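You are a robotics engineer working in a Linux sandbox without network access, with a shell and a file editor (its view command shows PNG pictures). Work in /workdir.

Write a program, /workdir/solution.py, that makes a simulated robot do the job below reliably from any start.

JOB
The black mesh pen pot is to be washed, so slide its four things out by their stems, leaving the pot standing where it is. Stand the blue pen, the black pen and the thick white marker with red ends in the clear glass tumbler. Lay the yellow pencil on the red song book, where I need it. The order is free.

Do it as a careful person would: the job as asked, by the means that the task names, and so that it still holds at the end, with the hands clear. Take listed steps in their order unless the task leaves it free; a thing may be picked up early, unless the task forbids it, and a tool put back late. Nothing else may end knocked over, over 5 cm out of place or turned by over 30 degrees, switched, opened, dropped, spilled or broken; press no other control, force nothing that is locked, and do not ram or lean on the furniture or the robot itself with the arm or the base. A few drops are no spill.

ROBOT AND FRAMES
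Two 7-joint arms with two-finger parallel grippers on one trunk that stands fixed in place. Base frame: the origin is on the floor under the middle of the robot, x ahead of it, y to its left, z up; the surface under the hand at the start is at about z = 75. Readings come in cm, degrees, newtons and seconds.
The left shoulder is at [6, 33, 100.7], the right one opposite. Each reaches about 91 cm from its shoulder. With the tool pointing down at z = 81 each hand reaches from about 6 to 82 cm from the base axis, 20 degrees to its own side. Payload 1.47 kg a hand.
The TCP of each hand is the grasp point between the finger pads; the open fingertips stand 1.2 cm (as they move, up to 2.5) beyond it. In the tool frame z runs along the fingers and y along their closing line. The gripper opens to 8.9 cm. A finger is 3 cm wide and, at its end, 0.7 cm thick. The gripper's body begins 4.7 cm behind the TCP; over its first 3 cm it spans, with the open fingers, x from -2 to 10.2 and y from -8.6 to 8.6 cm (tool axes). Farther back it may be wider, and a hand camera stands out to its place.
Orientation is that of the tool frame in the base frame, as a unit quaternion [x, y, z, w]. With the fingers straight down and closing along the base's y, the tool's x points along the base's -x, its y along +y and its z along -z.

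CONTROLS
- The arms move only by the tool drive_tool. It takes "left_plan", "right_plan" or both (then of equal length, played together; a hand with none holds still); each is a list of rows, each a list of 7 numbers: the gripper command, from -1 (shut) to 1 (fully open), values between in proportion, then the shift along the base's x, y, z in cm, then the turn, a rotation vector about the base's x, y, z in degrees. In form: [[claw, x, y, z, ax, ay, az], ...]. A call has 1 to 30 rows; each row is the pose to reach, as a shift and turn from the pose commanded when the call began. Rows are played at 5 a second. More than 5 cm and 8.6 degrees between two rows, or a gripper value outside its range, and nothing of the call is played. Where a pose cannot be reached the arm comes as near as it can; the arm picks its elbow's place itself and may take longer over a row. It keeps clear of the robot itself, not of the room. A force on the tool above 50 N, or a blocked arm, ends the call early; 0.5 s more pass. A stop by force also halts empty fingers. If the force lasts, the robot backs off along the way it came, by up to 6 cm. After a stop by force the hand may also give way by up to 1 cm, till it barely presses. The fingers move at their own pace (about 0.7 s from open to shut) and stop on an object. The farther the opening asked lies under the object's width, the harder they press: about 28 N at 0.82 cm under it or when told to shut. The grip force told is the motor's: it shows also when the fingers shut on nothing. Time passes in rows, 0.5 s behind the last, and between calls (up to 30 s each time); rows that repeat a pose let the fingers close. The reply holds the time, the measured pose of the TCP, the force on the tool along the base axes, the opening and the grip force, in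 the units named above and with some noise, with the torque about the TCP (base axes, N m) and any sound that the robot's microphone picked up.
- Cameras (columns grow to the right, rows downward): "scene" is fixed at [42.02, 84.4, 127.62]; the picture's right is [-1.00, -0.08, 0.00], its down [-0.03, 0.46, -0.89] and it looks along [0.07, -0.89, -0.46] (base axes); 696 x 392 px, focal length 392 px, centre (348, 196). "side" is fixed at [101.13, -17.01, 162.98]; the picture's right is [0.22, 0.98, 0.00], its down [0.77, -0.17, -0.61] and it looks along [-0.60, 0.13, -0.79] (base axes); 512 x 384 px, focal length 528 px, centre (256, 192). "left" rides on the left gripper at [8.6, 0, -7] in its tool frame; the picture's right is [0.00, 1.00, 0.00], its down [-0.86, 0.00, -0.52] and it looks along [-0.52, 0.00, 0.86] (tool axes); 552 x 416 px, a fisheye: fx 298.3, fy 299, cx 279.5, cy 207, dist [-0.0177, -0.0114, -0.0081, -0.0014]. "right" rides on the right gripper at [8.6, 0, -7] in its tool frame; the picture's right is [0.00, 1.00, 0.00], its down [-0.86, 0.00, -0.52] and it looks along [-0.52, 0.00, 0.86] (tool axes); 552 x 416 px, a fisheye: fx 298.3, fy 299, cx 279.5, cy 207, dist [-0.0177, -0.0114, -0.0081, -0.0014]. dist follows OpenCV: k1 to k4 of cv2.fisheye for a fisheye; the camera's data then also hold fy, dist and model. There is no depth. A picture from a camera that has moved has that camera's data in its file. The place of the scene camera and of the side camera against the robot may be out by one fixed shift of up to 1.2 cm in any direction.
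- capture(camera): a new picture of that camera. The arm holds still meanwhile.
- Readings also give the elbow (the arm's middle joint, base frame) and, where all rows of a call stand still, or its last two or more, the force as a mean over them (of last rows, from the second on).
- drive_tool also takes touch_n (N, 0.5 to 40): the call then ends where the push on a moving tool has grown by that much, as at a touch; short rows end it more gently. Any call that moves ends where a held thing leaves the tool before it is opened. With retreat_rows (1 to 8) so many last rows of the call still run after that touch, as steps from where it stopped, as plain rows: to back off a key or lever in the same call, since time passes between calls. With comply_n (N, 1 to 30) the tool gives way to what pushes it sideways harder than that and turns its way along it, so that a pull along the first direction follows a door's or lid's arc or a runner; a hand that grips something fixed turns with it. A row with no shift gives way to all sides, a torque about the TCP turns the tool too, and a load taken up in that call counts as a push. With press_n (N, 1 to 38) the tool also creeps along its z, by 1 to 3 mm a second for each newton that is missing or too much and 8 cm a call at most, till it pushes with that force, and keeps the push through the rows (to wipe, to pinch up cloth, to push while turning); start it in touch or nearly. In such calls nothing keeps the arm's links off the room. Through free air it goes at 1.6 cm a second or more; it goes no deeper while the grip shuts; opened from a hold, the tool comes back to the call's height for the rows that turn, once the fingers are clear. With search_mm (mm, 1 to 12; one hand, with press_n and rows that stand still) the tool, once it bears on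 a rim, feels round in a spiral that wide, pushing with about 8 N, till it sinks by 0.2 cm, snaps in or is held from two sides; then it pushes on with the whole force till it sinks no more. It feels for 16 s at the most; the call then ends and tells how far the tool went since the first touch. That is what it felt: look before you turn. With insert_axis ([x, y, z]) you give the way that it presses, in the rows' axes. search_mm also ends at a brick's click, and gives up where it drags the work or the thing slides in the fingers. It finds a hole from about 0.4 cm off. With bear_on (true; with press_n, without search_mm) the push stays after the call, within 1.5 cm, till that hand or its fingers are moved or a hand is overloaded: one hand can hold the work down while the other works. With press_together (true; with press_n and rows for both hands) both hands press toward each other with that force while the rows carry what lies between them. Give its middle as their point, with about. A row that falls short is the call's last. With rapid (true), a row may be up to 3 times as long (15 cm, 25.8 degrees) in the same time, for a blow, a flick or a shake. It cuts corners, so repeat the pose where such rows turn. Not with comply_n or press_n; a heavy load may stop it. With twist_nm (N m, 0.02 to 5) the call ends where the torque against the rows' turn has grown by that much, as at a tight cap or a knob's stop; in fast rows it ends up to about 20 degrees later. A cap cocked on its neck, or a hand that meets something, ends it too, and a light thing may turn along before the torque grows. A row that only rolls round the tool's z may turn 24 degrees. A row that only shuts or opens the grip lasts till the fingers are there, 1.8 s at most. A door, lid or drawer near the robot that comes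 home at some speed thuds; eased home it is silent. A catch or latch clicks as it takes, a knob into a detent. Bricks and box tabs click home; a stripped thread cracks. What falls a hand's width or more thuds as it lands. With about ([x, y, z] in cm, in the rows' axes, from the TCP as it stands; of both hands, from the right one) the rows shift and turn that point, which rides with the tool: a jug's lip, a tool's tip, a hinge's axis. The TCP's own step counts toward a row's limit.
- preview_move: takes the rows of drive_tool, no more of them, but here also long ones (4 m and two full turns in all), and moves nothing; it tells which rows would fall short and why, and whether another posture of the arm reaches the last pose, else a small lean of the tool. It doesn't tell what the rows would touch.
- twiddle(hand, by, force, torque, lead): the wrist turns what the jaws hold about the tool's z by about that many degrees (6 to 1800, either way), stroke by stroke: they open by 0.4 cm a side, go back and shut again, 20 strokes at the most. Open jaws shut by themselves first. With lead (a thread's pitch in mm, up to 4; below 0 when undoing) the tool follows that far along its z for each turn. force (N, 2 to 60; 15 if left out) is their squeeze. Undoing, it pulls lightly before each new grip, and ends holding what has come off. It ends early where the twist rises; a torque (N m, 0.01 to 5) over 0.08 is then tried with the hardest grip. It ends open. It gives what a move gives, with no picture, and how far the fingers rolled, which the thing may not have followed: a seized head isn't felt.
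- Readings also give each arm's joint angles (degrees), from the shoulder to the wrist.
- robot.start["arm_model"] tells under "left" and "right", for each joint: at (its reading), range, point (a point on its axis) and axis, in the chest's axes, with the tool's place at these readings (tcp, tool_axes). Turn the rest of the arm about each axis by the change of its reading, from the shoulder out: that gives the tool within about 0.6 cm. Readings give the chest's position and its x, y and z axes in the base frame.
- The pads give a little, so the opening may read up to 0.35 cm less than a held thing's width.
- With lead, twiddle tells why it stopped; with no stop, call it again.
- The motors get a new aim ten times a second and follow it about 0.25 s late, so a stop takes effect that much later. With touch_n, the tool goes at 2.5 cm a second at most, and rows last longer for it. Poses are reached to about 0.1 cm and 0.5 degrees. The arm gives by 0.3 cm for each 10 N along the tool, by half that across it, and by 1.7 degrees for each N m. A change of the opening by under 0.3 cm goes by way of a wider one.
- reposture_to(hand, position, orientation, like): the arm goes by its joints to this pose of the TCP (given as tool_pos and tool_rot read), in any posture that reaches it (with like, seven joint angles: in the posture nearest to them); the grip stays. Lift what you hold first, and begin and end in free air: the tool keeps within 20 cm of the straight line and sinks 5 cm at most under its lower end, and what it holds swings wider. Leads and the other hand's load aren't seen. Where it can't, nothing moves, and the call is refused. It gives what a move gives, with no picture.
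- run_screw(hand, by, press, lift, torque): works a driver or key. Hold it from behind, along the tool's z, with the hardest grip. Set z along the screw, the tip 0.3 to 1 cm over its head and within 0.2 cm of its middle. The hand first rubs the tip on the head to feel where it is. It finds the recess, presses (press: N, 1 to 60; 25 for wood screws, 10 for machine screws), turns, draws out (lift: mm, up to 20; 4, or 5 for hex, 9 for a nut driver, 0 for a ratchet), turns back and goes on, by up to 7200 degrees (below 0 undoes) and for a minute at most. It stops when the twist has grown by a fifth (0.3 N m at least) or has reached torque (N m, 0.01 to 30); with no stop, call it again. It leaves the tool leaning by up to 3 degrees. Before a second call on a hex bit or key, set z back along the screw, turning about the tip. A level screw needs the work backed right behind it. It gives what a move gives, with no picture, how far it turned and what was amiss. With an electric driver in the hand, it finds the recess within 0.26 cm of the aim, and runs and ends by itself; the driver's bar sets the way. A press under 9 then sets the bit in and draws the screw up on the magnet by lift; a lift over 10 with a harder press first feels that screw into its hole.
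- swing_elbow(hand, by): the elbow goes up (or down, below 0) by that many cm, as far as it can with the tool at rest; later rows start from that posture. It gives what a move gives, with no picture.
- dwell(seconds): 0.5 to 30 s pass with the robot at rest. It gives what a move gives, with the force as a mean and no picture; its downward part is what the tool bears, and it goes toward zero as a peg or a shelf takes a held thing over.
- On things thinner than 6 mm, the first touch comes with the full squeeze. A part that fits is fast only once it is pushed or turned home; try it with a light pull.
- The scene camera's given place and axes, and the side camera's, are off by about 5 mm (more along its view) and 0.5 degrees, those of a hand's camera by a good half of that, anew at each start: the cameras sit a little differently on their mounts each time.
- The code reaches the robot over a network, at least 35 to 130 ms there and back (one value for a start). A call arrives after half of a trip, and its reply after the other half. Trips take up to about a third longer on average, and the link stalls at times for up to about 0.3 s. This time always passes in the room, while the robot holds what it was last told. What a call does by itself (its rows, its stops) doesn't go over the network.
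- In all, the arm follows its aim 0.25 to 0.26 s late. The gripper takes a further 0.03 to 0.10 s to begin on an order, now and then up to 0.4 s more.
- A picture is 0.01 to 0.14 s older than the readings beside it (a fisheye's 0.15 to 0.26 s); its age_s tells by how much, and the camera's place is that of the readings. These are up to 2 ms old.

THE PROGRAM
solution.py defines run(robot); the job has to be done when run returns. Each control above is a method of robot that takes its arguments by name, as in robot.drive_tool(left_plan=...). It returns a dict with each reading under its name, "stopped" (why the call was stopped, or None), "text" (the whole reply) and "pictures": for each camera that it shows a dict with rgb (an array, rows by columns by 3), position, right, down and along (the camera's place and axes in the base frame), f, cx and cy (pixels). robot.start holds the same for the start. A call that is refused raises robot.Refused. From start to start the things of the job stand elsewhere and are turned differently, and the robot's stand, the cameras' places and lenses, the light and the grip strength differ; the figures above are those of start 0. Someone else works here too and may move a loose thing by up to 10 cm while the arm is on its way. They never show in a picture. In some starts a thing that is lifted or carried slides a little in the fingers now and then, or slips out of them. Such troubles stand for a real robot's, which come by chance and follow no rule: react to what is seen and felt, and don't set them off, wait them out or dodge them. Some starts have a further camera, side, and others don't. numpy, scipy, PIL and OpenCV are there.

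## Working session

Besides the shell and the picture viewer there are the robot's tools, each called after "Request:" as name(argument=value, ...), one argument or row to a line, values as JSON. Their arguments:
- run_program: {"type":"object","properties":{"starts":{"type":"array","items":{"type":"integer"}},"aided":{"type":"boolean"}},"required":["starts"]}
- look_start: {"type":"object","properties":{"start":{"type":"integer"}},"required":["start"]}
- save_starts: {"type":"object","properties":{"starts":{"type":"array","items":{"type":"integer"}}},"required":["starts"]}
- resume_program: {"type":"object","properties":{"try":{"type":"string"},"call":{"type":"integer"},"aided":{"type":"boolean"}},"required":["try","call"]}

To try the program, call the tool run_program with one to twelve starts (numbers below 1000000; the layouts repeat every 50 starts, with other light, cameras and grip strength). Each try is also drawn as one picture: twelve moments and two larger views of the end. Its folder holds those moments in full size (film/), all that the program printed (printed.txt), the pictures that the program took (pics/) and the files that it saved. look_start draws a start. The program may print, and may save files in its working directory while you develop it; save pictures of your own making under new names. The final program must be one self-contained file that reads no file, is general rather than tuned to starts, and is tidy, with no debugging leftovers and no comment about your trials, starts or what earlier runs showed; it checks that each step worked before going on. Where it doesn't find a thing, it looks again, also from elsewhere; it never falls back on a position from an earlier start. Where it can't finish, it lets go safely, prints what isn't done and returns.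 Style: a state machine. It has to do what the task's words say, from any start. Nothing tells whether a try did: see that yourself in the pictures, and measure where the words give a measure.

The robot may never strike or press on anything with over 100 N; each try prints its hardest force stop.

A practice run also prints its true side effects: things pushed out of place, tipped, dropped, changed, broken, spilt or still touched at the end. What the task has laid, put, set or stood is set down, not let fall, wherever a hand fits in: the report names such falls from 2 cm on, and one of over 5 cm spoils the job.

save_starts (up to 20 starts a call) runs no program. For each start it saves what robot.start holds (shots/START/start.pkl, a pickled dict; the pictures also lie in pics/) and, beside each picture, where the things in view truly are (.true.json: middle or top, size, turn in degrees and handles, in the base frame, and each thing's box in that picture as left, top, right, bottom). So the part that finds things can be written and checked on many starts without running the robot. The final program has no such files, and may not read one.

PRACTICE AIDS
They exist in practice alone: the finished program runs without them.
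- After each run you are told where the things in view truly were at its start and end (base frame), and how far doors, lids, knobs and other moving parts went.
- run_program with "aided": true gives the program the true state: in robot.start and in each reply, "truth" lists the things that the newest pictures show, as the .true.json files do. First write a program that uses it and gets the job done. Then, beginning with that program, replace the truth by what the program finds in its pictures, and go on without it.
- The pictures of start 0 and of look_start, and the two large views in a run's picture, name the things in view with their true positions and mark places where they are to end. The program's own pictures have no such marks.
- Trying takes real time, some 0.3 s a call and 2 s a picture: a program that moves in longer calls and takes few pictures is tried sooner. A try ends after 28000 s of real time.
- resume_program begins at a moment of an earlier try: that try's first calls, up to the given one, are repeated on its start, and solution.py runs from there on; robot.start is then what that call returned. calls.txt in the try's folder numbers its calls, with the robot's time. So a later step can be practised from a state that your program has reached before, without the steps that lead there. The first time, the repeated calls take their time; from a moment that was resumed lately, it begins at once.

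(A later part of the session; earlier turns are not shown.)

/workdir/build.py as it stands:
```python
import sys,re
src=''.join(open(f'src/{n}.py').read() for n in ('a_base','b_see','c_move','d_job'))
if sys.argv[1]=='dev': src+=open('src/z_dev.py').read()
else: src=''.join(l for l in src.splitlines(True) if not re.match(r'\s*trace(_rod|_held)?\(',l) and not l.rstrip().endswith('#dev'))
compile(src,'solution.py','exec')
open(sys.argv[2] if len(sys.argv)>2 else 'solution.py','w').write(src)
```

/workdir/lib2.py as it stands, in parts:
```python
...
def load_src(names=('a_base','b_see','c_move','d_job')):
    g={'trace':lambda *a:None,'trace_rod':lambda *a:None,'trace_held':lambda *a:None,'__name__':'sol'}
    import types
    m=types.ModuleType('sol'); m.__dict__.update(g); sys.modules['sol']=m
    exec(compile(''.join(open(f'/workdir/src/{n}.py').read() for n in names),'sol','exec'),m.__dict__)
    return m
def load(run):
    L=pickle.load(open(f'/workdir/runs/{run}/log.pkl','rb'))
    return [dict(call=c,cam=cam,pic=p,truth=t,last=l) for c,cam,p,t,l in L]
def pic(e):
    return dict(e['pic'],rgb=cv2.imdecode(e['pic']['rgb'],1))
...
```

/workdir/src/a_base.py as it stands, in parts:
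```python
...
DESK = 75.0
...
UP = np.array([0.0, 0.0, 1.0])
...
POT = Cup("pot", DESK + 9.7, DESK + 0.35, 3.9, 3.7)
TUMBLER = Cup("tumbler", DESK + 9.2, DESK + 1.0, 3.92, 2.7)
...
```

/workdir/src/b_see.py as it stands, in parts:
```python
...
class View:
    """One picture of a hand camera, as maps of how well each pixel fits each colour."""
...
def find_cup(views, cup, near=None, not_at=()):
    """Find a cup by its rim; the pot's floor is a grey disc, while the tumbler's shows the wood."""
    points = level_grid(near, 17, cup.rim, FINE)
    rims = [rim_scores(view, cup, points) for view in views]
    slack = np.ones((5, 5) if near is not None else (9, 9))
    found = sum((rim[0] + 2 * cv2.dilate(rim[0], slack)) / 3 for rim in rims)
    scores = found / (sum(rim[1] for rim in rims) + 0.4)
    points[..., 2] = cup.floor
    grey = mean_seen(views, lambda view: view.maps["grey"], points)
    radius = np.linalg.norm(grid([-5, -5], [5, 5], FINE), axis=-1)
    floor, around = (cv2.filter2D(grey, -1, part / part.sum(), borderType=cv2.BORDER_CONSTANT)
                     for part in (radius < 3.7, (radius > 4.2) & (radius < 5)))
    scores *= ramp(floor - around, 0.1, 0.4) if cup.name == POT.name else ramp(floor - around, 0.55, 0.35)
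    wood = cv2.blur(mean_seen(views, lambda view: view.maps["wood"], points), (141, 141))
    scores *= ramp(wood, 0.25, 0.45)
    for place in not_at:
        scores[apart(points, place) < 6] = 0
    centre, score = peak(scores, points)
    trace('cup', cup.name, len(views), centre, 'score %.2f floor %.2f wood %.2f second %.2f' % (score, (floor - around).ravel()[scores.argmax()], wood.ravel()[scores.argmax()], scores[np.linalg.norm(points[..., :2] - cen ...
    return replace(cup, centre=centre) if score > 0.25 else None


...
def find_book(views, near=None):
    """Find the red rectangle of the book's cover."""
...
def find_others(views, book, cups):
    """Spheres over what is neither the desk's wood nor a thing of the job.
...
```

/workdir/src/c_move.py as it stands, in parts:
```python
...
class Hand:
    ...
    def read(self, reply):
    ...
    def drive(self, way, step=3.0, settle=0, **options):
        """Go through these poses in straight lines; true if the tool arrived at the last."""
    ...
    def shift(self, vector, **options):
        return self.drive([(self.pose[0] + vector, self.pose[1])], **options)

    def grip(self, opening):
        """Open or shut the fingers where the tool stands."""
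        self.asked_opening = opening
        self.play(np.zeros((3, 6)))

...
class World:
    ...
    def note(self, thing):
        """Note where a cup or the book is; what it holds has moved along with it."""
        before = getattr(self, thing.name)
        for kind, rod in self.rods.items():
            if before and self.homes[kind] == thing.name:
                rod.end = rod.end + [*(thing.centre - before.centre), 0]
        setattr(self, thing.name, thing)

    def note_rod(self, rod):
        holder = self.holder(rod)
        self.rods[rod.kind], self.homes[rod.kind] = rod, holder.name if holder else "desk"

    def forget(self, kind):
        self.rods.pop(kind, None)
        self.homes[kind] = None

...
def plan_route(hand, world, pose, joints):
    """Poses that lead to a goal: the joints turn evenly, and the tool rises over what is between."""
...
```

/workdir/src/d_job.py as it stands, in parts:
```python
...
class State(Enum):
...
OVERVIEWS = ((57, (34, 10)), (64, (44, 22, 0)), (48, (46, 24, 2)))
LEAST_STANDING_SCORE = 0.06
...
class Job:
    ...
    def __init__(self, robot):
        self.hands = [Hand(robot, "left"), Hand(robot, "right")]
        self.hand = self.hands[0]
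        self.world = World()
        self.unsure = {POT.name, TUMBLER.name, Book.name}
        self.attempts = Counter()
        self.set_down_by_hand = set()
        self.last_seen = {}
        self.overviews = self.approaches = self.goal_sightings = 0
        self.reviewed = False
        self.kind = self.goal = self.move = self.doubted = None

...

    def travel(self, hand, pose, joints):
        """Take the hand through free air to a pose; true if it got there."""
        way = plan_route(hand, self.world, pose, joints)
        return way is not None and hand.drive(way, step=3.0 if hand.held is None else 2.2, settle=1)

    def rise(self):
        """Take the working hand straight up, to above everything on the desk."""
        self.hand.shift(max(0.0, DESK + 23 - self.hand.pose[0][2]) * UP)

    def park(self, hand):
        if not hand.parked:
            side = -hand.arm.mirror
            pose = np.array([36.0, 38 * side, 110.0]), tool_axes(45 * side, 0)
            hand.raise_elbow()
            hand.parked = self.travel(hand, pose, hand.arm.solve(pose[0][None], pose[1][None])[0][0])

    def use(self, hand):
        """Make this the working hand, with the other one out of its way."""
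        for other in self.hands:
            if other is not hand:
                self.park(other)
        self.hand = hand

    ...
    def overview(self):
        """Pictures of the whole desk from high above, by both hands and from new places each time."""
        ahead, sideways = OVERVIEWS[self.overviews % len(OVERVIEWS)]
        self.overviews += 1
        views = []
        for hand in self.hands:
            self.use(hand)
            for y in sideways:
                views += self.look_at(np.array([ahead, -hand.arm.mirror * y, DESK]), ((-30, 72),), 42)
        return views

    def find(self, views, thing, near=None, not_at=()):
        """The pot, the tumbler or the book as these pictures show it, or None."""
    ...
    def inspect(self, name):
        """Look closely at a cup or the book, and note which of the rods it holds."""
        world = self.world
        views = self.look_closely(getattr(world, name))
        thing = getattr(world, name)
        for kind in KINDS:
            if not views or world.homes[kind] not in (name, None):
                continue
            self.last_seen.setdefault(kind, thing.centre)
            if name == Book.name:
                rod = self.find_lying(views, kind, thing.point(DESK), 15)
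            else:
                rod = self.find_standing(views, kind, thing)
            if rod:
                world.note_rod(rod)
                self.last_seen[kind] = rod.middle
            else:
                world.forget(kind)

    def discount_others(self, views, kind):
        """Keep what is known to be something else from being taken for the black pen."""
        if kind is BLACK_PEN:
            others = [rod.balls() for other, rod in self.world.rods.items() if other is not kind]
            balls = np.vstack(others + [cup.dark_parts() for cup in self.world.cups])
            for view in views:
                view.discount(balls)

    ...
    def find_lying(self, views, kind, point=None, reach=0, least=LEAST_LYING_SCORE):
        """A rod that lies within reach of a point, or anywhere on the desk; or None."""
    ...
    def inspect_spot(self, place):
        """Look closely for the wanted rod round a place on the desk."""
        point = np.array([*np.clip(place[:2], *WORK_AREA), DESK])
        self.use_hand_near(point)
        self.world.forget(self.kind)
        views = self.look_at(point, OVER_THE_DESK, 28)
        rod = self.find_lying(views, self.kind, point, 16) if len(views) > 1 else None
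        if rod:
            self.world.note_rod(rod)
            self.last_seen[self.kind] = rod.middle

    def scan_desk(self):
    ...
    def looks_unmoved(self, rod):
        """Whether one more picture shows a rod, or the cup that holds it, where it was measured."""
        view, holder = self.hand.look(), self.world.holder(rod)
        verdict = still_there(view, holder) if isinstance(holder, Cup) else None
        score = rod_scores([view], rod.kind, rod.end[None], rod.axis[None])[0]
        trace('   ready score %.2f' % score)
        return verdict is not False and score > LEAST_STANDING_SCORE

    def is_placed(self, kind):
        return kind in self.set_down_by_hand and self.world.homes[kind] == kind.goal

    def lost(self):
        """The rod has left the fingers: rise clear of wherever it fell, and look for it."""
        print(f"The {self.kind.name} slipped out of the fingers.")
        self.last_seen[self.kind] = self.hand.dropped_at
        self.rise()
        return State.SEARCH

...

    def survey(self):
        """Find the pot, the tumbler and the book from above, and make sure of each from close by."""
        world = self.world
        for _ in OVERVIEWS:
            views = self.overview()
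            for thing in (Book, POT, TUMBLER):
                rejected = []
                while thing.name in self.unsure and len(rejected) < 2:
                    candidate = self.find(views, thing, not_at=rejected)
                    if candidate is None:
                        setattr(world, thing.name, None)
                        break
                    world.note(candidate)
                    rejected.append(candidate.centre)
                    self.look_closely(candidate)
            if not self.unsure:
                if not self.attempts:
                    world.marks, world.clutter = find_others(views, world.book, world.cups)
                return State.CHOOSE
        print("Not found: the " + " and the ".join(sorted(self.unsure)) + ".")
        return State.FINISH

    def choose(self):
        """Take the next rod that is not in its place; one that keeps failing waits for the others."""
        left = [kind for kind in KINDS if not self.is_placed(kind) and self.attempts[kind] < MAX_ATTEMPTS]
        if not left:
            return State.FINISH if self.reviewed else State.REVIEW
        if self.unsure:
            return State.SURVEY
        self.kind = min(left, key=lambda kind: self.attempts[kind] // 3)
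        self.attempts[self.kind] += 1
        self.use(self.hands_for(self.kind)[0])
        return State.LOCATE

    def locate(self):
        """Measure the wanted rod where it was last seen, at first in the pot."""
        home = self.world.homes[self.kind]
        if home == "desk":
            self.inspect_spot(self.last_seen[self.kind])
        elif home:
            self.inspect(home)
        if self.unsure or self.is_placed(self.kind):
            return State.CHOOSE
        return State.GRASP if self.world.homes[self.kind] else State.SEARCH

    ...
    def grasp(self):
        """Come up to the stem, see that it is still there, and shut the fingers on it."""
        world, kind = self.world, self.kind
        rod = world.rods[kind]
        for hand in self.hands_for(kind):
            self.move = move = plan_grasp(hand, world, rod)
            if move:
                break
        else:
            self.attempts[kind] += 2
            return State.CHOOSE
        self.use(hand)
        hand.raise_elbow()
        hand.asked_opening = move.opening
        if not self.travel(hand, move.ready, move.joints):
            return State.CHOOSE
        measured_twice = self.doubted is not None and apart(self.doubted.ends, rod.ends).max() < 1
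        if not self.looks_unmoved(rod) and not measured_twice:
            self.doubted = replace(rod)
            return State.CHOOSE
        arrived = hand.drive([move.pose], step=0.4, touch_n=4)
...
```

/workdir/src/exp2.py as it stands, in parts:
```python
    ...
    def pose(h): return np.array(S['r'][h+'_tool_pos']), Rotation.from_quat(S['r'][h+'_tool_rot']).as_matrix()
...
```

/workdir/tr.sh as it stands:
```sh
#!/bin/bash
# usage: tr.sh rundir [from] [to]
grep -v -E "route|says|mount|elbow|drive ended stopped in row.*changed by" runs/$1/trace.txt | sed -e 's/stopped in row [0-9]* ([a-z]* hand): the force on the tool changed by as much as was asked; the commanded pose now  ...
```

```bash
cd /workdir && cat > ed.py <<'EOF'
A='/workdir/src/a_base.py'; B='/workdir/src/b_see.py'; C='/workdir/src/c_move.py'; D='/workdir/src/d_job.py'; Z='/workdir/src/z_dev.py'
def sub(path, old, new, count=1):
    s=open(path).read()
    assert s.count(old)>=1, (path, old)
    open(path,'w').write(s.replace(old,new,count))
def between(path, start, stop, new):
    s=open(path).read()
    i=s.index(start); j=s.index(stop,i) if stop else len(s)
    open(path,'w').write(s[:i]+new+s[j:])
EOF
python3 - <<'EOF'
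from ed import *
between(D,'    def survey(self):','    def choose(self):','''    def survey(self):
        """Find the pot, the tumbler and the book from above, and make sure of each from close by."""
        world = self.world
        for _ in OVERVIEWS:
            views, rejected = self.overview(), {name: [] for name in self.unsure}
            for _ in range(2):
                for thing in (POT, TUMBLER, Book):
                    if thing.name in self.unsure:
                        setattr(world, thing.name, self.find(views, thing, not_at=rejected[thing.name]))
                if world.pot and world.tumbler and world.book and not self.attempts:
                    world.marks, world.clutter = find_others(views, world.book, world.cups)
                for thing in (world.book, world.tumbler, world.pot):
                    if thing and thing.name in self.unsure:
                        rejected[thing.name].append(thing.centre)
                        self.inspect(thing.name)
                if not self.unsure:
                    return State.CHOOSE
        print("Not found: the " + " and the ".join(sorted(self.unsure)) + ".")
        return State.FINISH

''')
between(D,'    def travel(self','    def park(self','''    def travel(self, hand, pose, joints):
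        """Take the hand through free air to a pose; true if it got there."""
        self.just_measured.clear()
        way = plan_route(hand, self.world, pose, joints)
        if way is None:
            hand.rise_to(DESK + 30)
            way = plan_route(hand, self.world, pose, joints)
        return way is not None and hand.drive(way, step=3.0 if hand.held is None else 2.2, settle=1)

''')
sub(D,"        self.rise()\n        return State.SEARCH","        self.hand.rise_to(DESK + 23)\n        return State.SEARCH")
sub(D,"        self.rise()\n        return State.CHOOSE","        hand.rise_to(DESK + 23)\n        return State.CHOOSE")
sub(C,'''    def grip(self, opening):''','''    def rise_to(self, height):
        if self.pose[0][2] < height - 1:
            self.shift((height - self.pose[0][2]) * UP, step=2.0)

    def grip(self, opening):''')
sub(D,"        self.set_down_by_hand = set()\n","        self.set_down_by_hand, self.just_measured = set(), set()\n")
sub(D,'''            if rod:
                world.note_rod(rod)
                self.last_seen[kind] = rod.middle
            else:
                world.forget(kind)
''','''            self.note(kind, rod)
''')
sub(D,'''        rod = self.find_lying(views, self.kind, point, 16) if len(views) > 1 else None
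        if rod:
            self.world.note_rod(rod)
            self.last_seen[self.kind] = rod.middle
''','''        if len(views) > 1:
            self.note(self.kind, self.find_lying(views, self.kind, point, 16))
''')
sub(D,'''    def discount_others(self''','''    def note(self, kind, rod):
        """Note where a rod has been found, or that it has not."""
        if rod is None:
            self.world.forget(kind)
        else:
            self.world.note_rod(rod)
            self.last_seen[kind] = rod.middle
            self.just_measured.add(kind)

    def discount_others(self''')
sub(D,'''        if home == "desk":
            self.inspect_spot(self.last_seen[self.kind])
        elif home:
            self.inspect(home)
        if self.unsure or self.is_placed(self.kind):
            return State.CHOOSE
''','''        if self.kind in self.just_measured:
            return State.GRASP
        if home == "desk":
            self.inspect_spot(self.last_seen[self.kind])
        elif home:
            self.inspect(home)
        if self.unsure:
            return State.CHOOSE
''')
sub(D,'''        else:
            self.attempts[kind] += 2
            return State.CHOOSE''','''        else:
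            self.attempts[kind] += 2
            self.just_measured.clear()
            return State.CHOOSE''')
sub(D,"        return verdict is not False and score > LEAST_STANDING_SCORE","        return score > LEAST_STANDING_SCORE if verdict is None else verdict")
sub(D,'''        for hand in self.hands:
            self.use(hand)
            for y in sideways:''','''        for hand in self.hands[::-1]:
            self.use(hand)
            for y in sideways:''')
EOF
python3 build.py dev
cat > t_survey.py <<'EOF'
from lib2 import *
S=load_src(); S.trace=lambda *a:print('     ',*a)
for run in ['007_start1','007_start2','007_start3','007_start4','007_start5','007_start6']:
    L=load(run)[:4]
    views=[S.View(pic(e),np.zeros(6),8.9) for e in L]
    T={t['name']:t for e in L for t in e['truth']}
    print(run,{k:T[k]['centre'][:2] for k in ('pen pot','tumbler','song book') if k in T})
    pot=S.find_cup(views,S.POT); tu=S.find_cup(views,S.TUMBLER,None,[pot.centre] if pot else []); b=S.find_book(views)
    if pot and tu and b:
        m,c=S.find_others(views,b,[pot,tu]); print('     marks',len(m),'clutter',len(c))
        im=np.full((57*4,129*4,3),255,np.uint8)
        f=lambda p:(int((64-p[1])*4),int((84-p[0])*4))
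        for p in m: cv2.circle(im,f(p),2,(0,0,0),-1)
        for p in c: cv2.circle(im,f(p),1,(0,0,255),-1)
        cv2.circle(im,f(pot.centre),16,(0,150,0)); cv2.circle(im,f(tu.centre),16,(255,0,0)); cv2.circle(im,f(b.centre),30,(0,0,255))
        cv2.imwrite(f'v/marks_{run}.png',im)
import glob
ims=[cv2.imread(f) for f in sorted(glob.glob('v/marks_007*.png'))]
while len(ims)%2: ims.append(ims[0]*0)
cv2.imwrite('v/marks.png',np.vstack([np.hstack(ims[i:i+2]) for i in range(0,len(ims),2)]))
EOF
time python3 t_survey.py
```

```text
007_start1 {'pen pot': [60.0, 0.0], 'tumbler': [61.6, -42.2], 'song book': [50.7, 31.3]}
      cup pot 4 [60.12  0.  ] score 0.37 floor 0.56 wood 0.73 second 0.06
      cup tumbler 4 [ 62.   -42.75] score 0.63 floor 0.01 wood 0.94 second 0.46
      book 4 Book(centre=array([51., 31.]), yaw=0) score 0.74
     marks 1235 clutter 290
007_start2 {'pen pot': [60.0, 0.0], 'tumbler': [51.6, -17.0], 'song book': [49.6, 42.1]}
      cup pot 4 [59.75 -0.25] score 0.29 floor 0.57 wood 0.73 second 0.06
      cup tumbler 4 [ 51.5  -17.25] score 0.51 floor 0.01 wood 1.00 second 0.46
      book 4 Book(centre=array([49.5, 42. ]), yaw=64) score 0.72
     marks 1316 clutter 276
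007_start3 {'pen pot': [60.0, -5.0], 'tumbler': [54.4, -40.7], 'song book': [46.1, 37.5]}
      cup pot 4 [59.88 -5.25] score 0.32 floor 0.61 wood 0.74 second 0.05
      cup tumbler 4 [ 54.12 -40.75] score 0.58 floor 0.03 wood 0.99 second 0.45
      book 4 Book(centre=array([46.5, 37.5]), yaw=4) score 0.63
     marks 1376 clutter 282
007_start4 {'pen pot': [60.0, 0.0], 'tumbler': [47.0, -12.4], 'song book': [48.9, 33.5]}
      cup pot 4 [60.12  0.  ] score 0.32 floor 0.59 wood 0.74 second 0.07
      cup tumbler 4 [ 47.12 -12.38] score 0.71 floor 0.01 wood 1.00 second 0.45
      book 4 Book(centre=array([49. , 33.5]), yaw=128) score 0.73
     marks 1138 clutter 194
007_start5 {'pen pot': [60.0, 0.0], 'tumbler': [56.5, -13.7], 'song book': [48.7, 29.5]}
      cup pot 4 [59.88  0.  ] score 0.29 floor 0.54 wood 0.73 second 0.05
      cup tumbler 4 [ 56.5  -13.88] score 0.47 floor 0.01 wood 0.98 second 0.35
      book 4 Book(centre=array([49., 29.]), yaw=60) score 0.73
     marks 1220 clutter 276
007_start6 {'pen pot': [60.0, 0.0], 'tumbler': [62.5, -32.5], 'song book': [46.0, 33.3]}
      cup pot 4 [59.88  0.  ] score 0.31 floor 0.58 wood 0.72 second 0.12
      cup tumbler 4 [ 62.12 -32.75] score 0.62 floor 0.26 wood 0.85 second 0.33
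      book 4 Book(centre=array([46., 33.]), yaw=24) score 0.65
     marks 1224 clutter 230
real	0m6.713s
user	0m6.408s
sys	0m0.658s
```

View /workdir/v/marks.png

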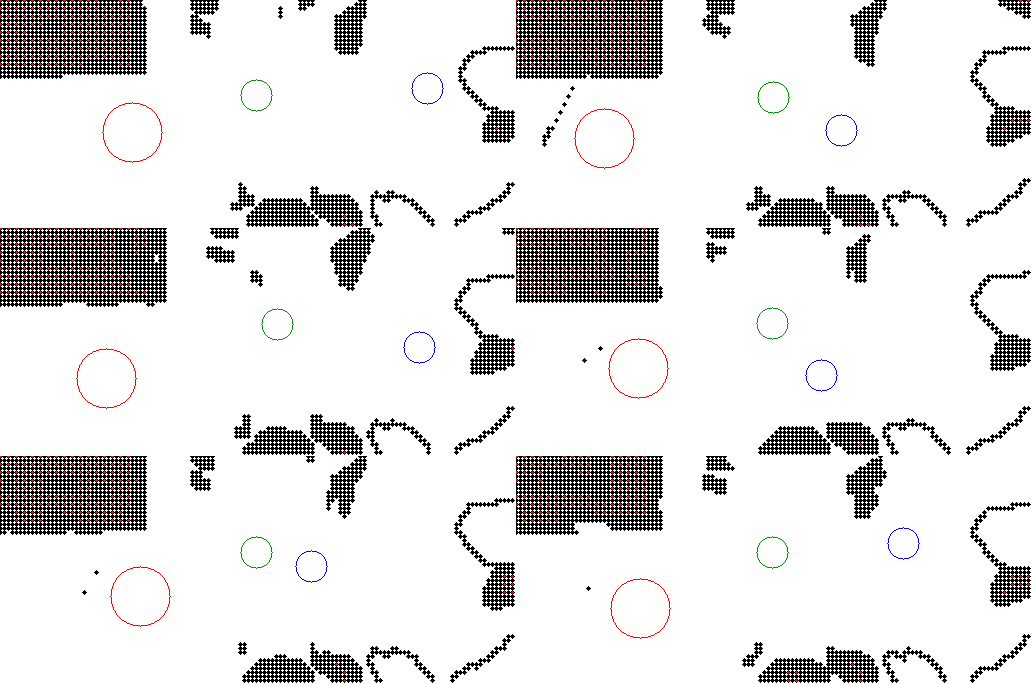

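```bash
cd /workdir && python3 - <<'EOF'
from ed import *
sub(B,"if score > 0.25 else None","if score > 0.2 else None")
EOF
python3 build.py dev
```

```text
(no output)
```

Request:
run_program(
  starts=[2,4],
  aided=true,
)

```text
start 2: the program ran to its end; ended at 503 s after 221 calls; force stops 0; side effects: none; picture: runs/008_start2/film.png
truly, at the start (base frame, cm): pencil middle [62.8, -1.6, 83.9], turned 151.0 degrees; song book middle [49.6, 42.1, 75.7], turned 153.0 degrees; pen middle [59.9, -2.8, 82.5], turned 92.0 degrees; tumbler middle [51.6, -17.0, 79.6], turned -60.0 degrees; marker pen middle [60.2, 1.6, 82.1], turned 17.0 degrees; pen middle [62.5, 1.3, 82.5], turned -154.0 degrees; pen pot middle [60.0, 0.0, 79.9], turned -90.0 degrees
truly, at the end (base frame, cm): pencil middle [77.4, 5.5, 75.4], turned 23.0 degrees; song book middle [49.6, 42.1, 75.7], turned 153.0 degrees; pen middle [50.6, -19.8, 83.2], turned 70.0 degrees; tumbler middle [51.6, -17.0, 79.6], turned -60.0 degrees; marker pen middle [54.1, -16.7, 83.0], turned -177.0 degrees; pen middle [49.7, -14.9, 83.2], turned -40.0 degrees
truly, parts that move: highest b key turns from 0 (shut) to 3 (open) degrees: -0 at the start, -0 to -0 on the way, -0 at the end; highest a key turns from 0 (shut) to 3 (open) degrees: -0 at the start, -0 to -0 on the way, -0 at the end; top c key turns from 0 (shut) to 3 (open) degrees: -0 at the start, -0 to -0 on the way, -0 at the end; highest g key turns from 0 (shut) to 3 (open) degrees: -0 at the start, -0 to -0 on the way, -0 at the end; highest a sharp key turns from 0 (shut) to 3 (open) degrees: -0 at the start, -0 to -0 on the way, -0 at the end; highest f key turns from 0 (shut) to 3 (open) degrees: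 -0 at the start, -0 to -0 on the way, -0 at the end; highest g sharp key turns from 0 (shut) to 3 (open) degrees: -0 at the start, -0 to -0 on the way, -0 at the end; highest e key turns from 0 (shut) to 3 (open) degrees: -0 at the start, -0 to -0 on the way, -0 at the end
The pencil slipped out of the fingers.
Not done: the pencil was not brought to the book.

start 4: the program ran to its end; ended at 1098 s after 539 calls; force stops 0; side effects: none; picture: runs/008_start4/film.png
truly, at the start (base frame, cm): pencil middle [62.8, -1.6, 83.9], turned 151.0 degrees; song book middle [48.9, 33.5, 75.7], turned 36.0 degrees; pen middle [59.9, -2.8, 82.5], turned 92.0 degrees; tumbler middle [47.0, -12.4, 79.6], turned 139.0 degrees; marker pen middle [60.2, 1.7, 82.1], turned 17.0 degrees; pen middle [62.5, 1.3, 82.5], turned -154.0 degrees
truly, at the end (base frame, cm): pencil middle [48.2, 27.4, 76.7], turned -98.0 degrees; song book middle [48.9, 33.5, 75.7], turned 36.0 degrees; pen middle [49.0, -10.3, 83.2], turned -139.0 degrees; tumbler middle [47.0, -12.4, 79.6], turned 139.0 degrees; marker pen middle [48.2, -14.5, 83.0], turned 119.0 degrees; pen middle [44.9, -10.3, 83.2], turned -31.0 degrees
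truly, parts that move: highest b key turns from 0 (shut) to 3 (open) degrees: -0 at the start, -0 to -0 on the way, -0 at the end; highest a key turns from 0 (shut) to 3 (open) degrees: -0 at the start, -0 to -0 on the way, -0 at the end; top c key turns from 0 (shut) to 3 (open) degrees: -0 at the start, -0 to -0 on the way, -0 at the end; highest g key turns from 0 (shut) to 3 (open) degrees: -0 at the start, -0 to -0 on the way, -0 at the end; highest a sharp key turns from 0 (shut) to 3 (open) degrees: -0 at the start, -0 to -0 on the way, -0 at the end; highest f key turns from 0 (shut) to 3 (open) degrees: -0 at the start, -0 to -0 on the way, -0 at the end; highest g sharp key turns from 0 (shut) to 3 (open) degrees: -0 at the start, -0 to -0 on the way, -0 at the end; highest e key turns from 0 (shut) to 3 (open) degrees: -0 at the start, -0 to -0 on the way, -0 at the end
The pencil slipped out of the fingers.
The pencil slipped out of the fingers.
The pencil slipped out of the fingers.
The pencil slipped out of the fingers.
The pencil slipped out of the fingers.
The pencil slipped out of the fingers.
The pencil slipped out of the fingers.
Not done: the pencil was not brought to the book.
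```

```bash
cd /workdir; ./tr.sh 008_start2 | grep -v -E "there\?|set down" | cut -c1-190
```

```text
[  0.0   0] ## SURVEY None
[  6.6   3] TRUE song book None -> [49.6, 42.1, 75.7] 153.0
[  6.6   3] TRUE tumbler None -> [51.6, -17.0, 79.6] -60.0
[  6.6   3] TRUE pen pot None -> [60.0, 0.0, 79.9] -90.0
[ 23.2  13] cup pot 4 [60.12 -0.5 ] score 0.35 floor 0.56 wood 0.75 second 0.04
[ 23.2  13] cup tumbler 4 [ 51.62 -17.5 ] score 0.43 floor 0.01 wood 1.00 second 0.36
[ 23.2  13] book 4 Book(centre=array([49.5, 42. ]), yaw=64) score 0.60
[ 42.8  22] book 4 Book(centre=array([49.5, 42. ]), yaw=64) score 0.75
[ 77.3  37] cup tumbler 6 [ 51.75 -17.  ] score 0.51 floor 0.04 wood 1.00 second 0.14
[ 98.9  49] cup pot 6 [60.12  0.12] score 0.55 floor 0.56 wood 0.78 second 0.01
[ 98.9  49] rod in pot marker score 0.38 mid [60.3   1.48 82.1 ] axis [ 0.01  0.02 -1.  ] ERR [ 0.1  -0.12  0.  ] true z [75.4, 88.9] yaw 17.0 tilt 90
[ 98.9  49] rod in pot blue pen score 0.38 mid [60.13 -2.55 82.7 ] axis [ 0.01  0.11 -0.99] ERR [0.23 0.25 0.2 ] true z [75.3, 89.6] yaw 92.0 tilt 97
[ 98.9  49] rod in pot pencil score 0.19 mid [62.74 -1.42 83.89] axis [-0.11  0.06 -0.99] ERR [-0.06  0.18 -0.01] true z [75.3, 92.5] yaw 151.0 tilt 96
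[ 98.9  49] rod in pot black pen score 0.12 mid [62.54  1.64 82.44] axis [-0.06  0.01 -1.  ] ERR [ 0.04  0.34 -0.06] true z [75.3, 89.6] yaw -154.0 tilt 91
[ 98.9  49] ## CHOOSE None
[ 98.9  49] ## LOCATE marker
[ 98.9  49] ## GRASP marker
[ 98.9  49] grasp marker roll 90 slant 12 dist 1.5 across -0.6 depth 1.00 room 0.48 [59.52  1.66 88.21] [ 0.2  -0.06 -0.98] [  37.   27.    0.   88.  -11.   59. -117.] [-0.09 -0.22 13.35]
[105.4  52]    ready score 0.49
[110.8  54]    shut 1.68 [-0.08  0.   -0.1 ]
[110.8  54] ## DRAW_OUT marker
[114.0  55] ## CARRY marker
[117.8  57]    held slide -0.1 score 0.55 at0 0.54 w 1.68 marker score 0.38 mid [ 53.95 -16.86  94.83] axis [-0.16 -0.   -0.99] ERR [-0.05 -0.16  0.03] true z [87.9, 101.6] yaw -178.0 tilt 8
[117.8  57] ## SET_DOWN marker
[125.5  59]    set TOUCH [0.04 0.01 0.35] w 1.68
[125.5  60] ## RELEASE marker
[129.7  63] ## VERIFY marker
[150.9  76] cup tumbler 6 [ 51.8  -16.84] score 0.49 floor 0.06 wood 0.95 second 0.14
[150.9  76] rod in tumbler marker score 0.45 mid [ 53.95 -16.67  82.89] axis [-0.15  0.   -0.99] ERR [-0.15  0.03 -0.11] true z [76.1, 89.8] yaw -177.0 tilt 80
[150.9  76] ## CHOOSE marker
[150.9  76] ## LOCATE blue pen
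[174.7  89] cup pot 6 [59.98  0.06] score 0.56 floor 0.70 wood 0.79 second 0.00
[174.7  89] rod in pot blue pen score 0.39 mid [60.11 -2.53 82.78] axis [ 0.01  0.11 -0.99] ERR [0.21 0.27 0.28] true z [75.3, 89.6] yaw 92.0 tilt 97
[174.7  89] rod in pot pencil score 0.32 mid [62.74 -1.4  83.89] axis [-0.1   0.06 -0.99] ERR [-0.06  0.2  -0.01] true z [75.3, 92.5] yaw 151.0 tilt 96
[174.7  89] rod in pot black pen score 0.19 mid [62.33  1.36 82.41] axis [-0.09 -0.04 -0.99] ERR [-0.17  0.06 -0.09] true z [75.3, 89.6] yaw -154.0 tilt 91
[174.7  89] ## GRASP blue pen
[174.7  89] grasp blue pen roll 225 slant 0 dist 2.5 across 0.0 depth 1.00 room 0.94 [60.07 -3.15 88.34] [ 0.01  0.11 -0.99] [ 26.  27.   0.  86.   6.  64. -18.] [-0.07 -1.47 12.98]
[185.5  92]    ready score 0.25
[190.9  94]    shut 1.01 [-0.    0.11  0.15]
[190.9  94] ## DRAW_OUT blue pen
[194.0  95] ## CARRY blue pen
[197.7  97]    held slide -0.3 score 0.51 at0 0.50 w 1.01 blue pen score 0.39 mid [ 50.95 -19.47  95.13] axis [ 0.04  0.16 -0.99] ERR [0.35 0.03 0.33] true z [87.7, 101.9] yaw 77.0 tilt 99
[197.7  97] ## SET_DOWN blue pen
[205.2  99]    set TOUCH [0.03 0.05 0.54] w 1.01
[205.2 100] ## RELEASE blue pen
[209.4 103] ## VERIFY blue pen
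[232.7 115] cup tumbler 6 [ 51.78 -16.86] score 0.45 floor 0.05 wood 0.92 second 0.15
[232.7 115] rod in tumbler marker score 0.40 mid [ 53.94 -16.64  83.12] axis [-0.16  0.01 -0.99] ERR [-0.16  0.06  0.12] true z [76.1, 89.8] yaw -177.0 tilt 80
[232.7 115] rod in tumbler blue pen score 0.42 mid [ 50.89 -19.59  83.38] axis [ 0.07  0.17 -0.98] ERR [0.29 0.21 0.18] true z [76.1, 90.2] yaw 70.0 tilt 102
[232.7 115] ## CHOOSE blue pen
[245.4 117] ## LOCATE pencil
[270.5 130] cup pot 6 [59.8   0.08] score 0.70 floor 0.77 wood 0.79 second 0.01
[270.5 130] rod in pot pencil score 0.37 mid [62.74 -1.67 83.85] axis [-0.13  0.07 -0.99] ERR [-0.06 -0.07 -0.05] true z [75.3, 92.5] yaw 151.0 tilt 96
[270.5 130] rod in pot black pen score 0.22 mid [62.35  1.25 82.42] axis [-0.1  -0.04 -0.99] ERR [-0.15 -0.05 -0.08] true z [75.3, 89.6] yaw -154.0 tilt 91
[270.5 130] ## GRASP pencil
[270.5 130] grasp pencil roll 135 slant 65 dist 3.5 across 0.0 depth 1.50 room 0.70 [62.17 -2.45 89.66] [ 0.81  0.28 -0.51] [ 50.  25.   0. 105. -77.  56. -66.] [ 1.72 -0.96 13.36]
[291.1 135]    ready score 0.60
[296.5 137]    shut 0.76 [-0.02  0.07  0.08]
[296.5 137] ## DRAW_OUT pencil
[299.7 138] ## CARRY pencil
[302.1 139]    drive ended stopped in row 9 (left hand): the held thing left the tool; the commanded pose is now the measured one [ 65.95   5.16 107.41] goal [51.08 47.52 91.3 ] [ 45.7  20.7
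[302.1 139] ## SEARCH pencil
[319.5 148] rod lying 4 pencil score 0.45 mid [78.18  5.7  75.38] axis [-0.92 -0.4  -0.  ] ERR [ 0.78  0.2  -0.02] true z [74.8, 75.9] yaw 23.0 tilt 54
[319.5 148] ## CHOOSE pencil
[319.5 148] ## LOCATE pencil
[319.5 148] ## GRASP pencil
[319.5 148] no grasp pencil best 8.03338951647656 0.9999999999999999
[319.5 148] no grasp pencil best 8.03338951647656 0.9999999999999999
[319.5 148] ## CHOOSE pencil
[333.2 151] ## LOCATE black pen
[358.6 164] cup pot 6 [60.02  0.02] score 0.63 floor 0.77 wood 0.81 second 0.01
[358.6 164] rod in pot black pen score 0.24 mid [62.37  1.27 82.41] axis [-0.09 -0.04 -0.99] ERR [-0.23 -0.03 -0.09] true z [75.3, 89.6] yaw -154.0 tilt 91
[358.6 164] ## GRASP black pen
[358.6 164] grasp black pen roll 210 slant 24 dist 1.5 across 0.0 depth 1.00 room 1.00 [62.56  1.59 88.93] [ 0.32 -0.07 -0.94] [  37.   27.    0.   89.  -18.   53. -130.] [ 1.22  0.59 13.35]
[372.7 168]    ready score 0.34
[378.3 170]    shut 1.09 [-0.01 -0.04 -0.06]
[378.3 170] ## DRAW_OUT black pen
[381.5 171] ## CARRY black pen
[384.9 173]    held slide -1.2 score 0.15 at0 0.15 w 1.09 black pen score 0.24 mid [ 49.76 -14.98  95.24] axis [ 0.11 -0.12 -0.99] ERR [-0.14  0.02 -0.06] true z [88.2, 102.5] yaw -46.0 tilt
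[384.9 173] ## SET_DOWN black pen
[392.9 175]    set TOUCH [-0.   -0.02  0.15] w 1.09
[392.9 176] ## RELEASE black pen
[397.2 179] ## VERIFY black pen
[418.4 191] cup tumbler 6 [ 51.76 -16.75] score 0.40 floor 0.05 wood 0.90 second 0.15
[418.4 191] rod in tumbler marker score 0.36 mid [ 53.95 -16.59  82.73] axis [-0.17  0.01 -0.99] ERR [-0.15  0.11 -0.27] true z [76.1, 89.8] yaw -177.0 tilt 80
[418.4 191] rod in tumbler blue pen score 0.35 mid [ 50.86 -19.6   83.49] axis [ 0.07  0.18 -0.98] ERR [0.26 0.2  0.29] true z [76.1, 90.2] yaw 70.0 tilt 102
[418.4 191] rod in tumbler black pen score 0.21 mid [ 49.8  -14.96  83.29] axis [ 0.17 -0.12 -0.98] ERR [ 0.1  -0.06  0.09] true z [76.1, 90.3] yaw -40.0 tilt 95
[418.4 191] ## CHOOSE black pen
[431.5 193] ## LOCATE pencil
[449.4 198] rod lying 2 pencil score 0.62 mid [77.68  5.65 75.36] axis [ 0.92  0.39 -0.  ] ERR [ 0.28  0.15 -0.04] true z [74.8, 75.9] yaw 23.0 tilt 54
[449.4 198] ## GRASP pencil
[449.4 198] no grasp pencil best 7.98296349040237 0.9999999999999999
[449.4 198] no grasp pencil best 7.98296349040237 0.9999999999999999
[449.4 198] ## CHOOSE pencil
[449.4 198] ## LOCATE pencil
[464.2 204] rod lying 2 pencil score 0.62 mid [78.02  5.78 75.38] axis [-0.92 -0.39  0.  ] ERR [ 0.62  0.28 -0.02] true z [74.8, 75.9] yaw 23.0 tilt 54
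[464.2 204] ## GRASP pencil
[464.2 204] no grasp pencil best 8.017676463903056 0.9999999999999999
[464.2 204] no grasp pencil best 8.017676463903056 0.9999999999999999
[464.2 204] ## CHOOSE pencil
[464.2 204] ## LOCATE pencil
[478.7 210] rod lying 2 pencil score 0.62 mid [77.92  5.7  75.45] axis [-0.92 -0.39  0.01] ERR [0.52 0.2  0.05] true z [74.8, 75.9] yaw 23.0 tilt 54
[478.7 210] ## GRASP pencil
[478.7 210] no grasp pencil best 8.272380472577183 0.9999999999999999
[478.7 210] no grasp pencil best 8.272380472577183 0.9999999999999999
[478.7 210] ## CHOOSE pencil
[478.7 210] ## REVIEW pencil
[498.6 219] book 4 Book(centre=array([49.5, 42. ]), yaw=64) score 0.76
[498.6 219] ## CHOOSE pencil
[498.6 219] ## FINISH pencil
[502.9 221] cpu 20.250598341
```

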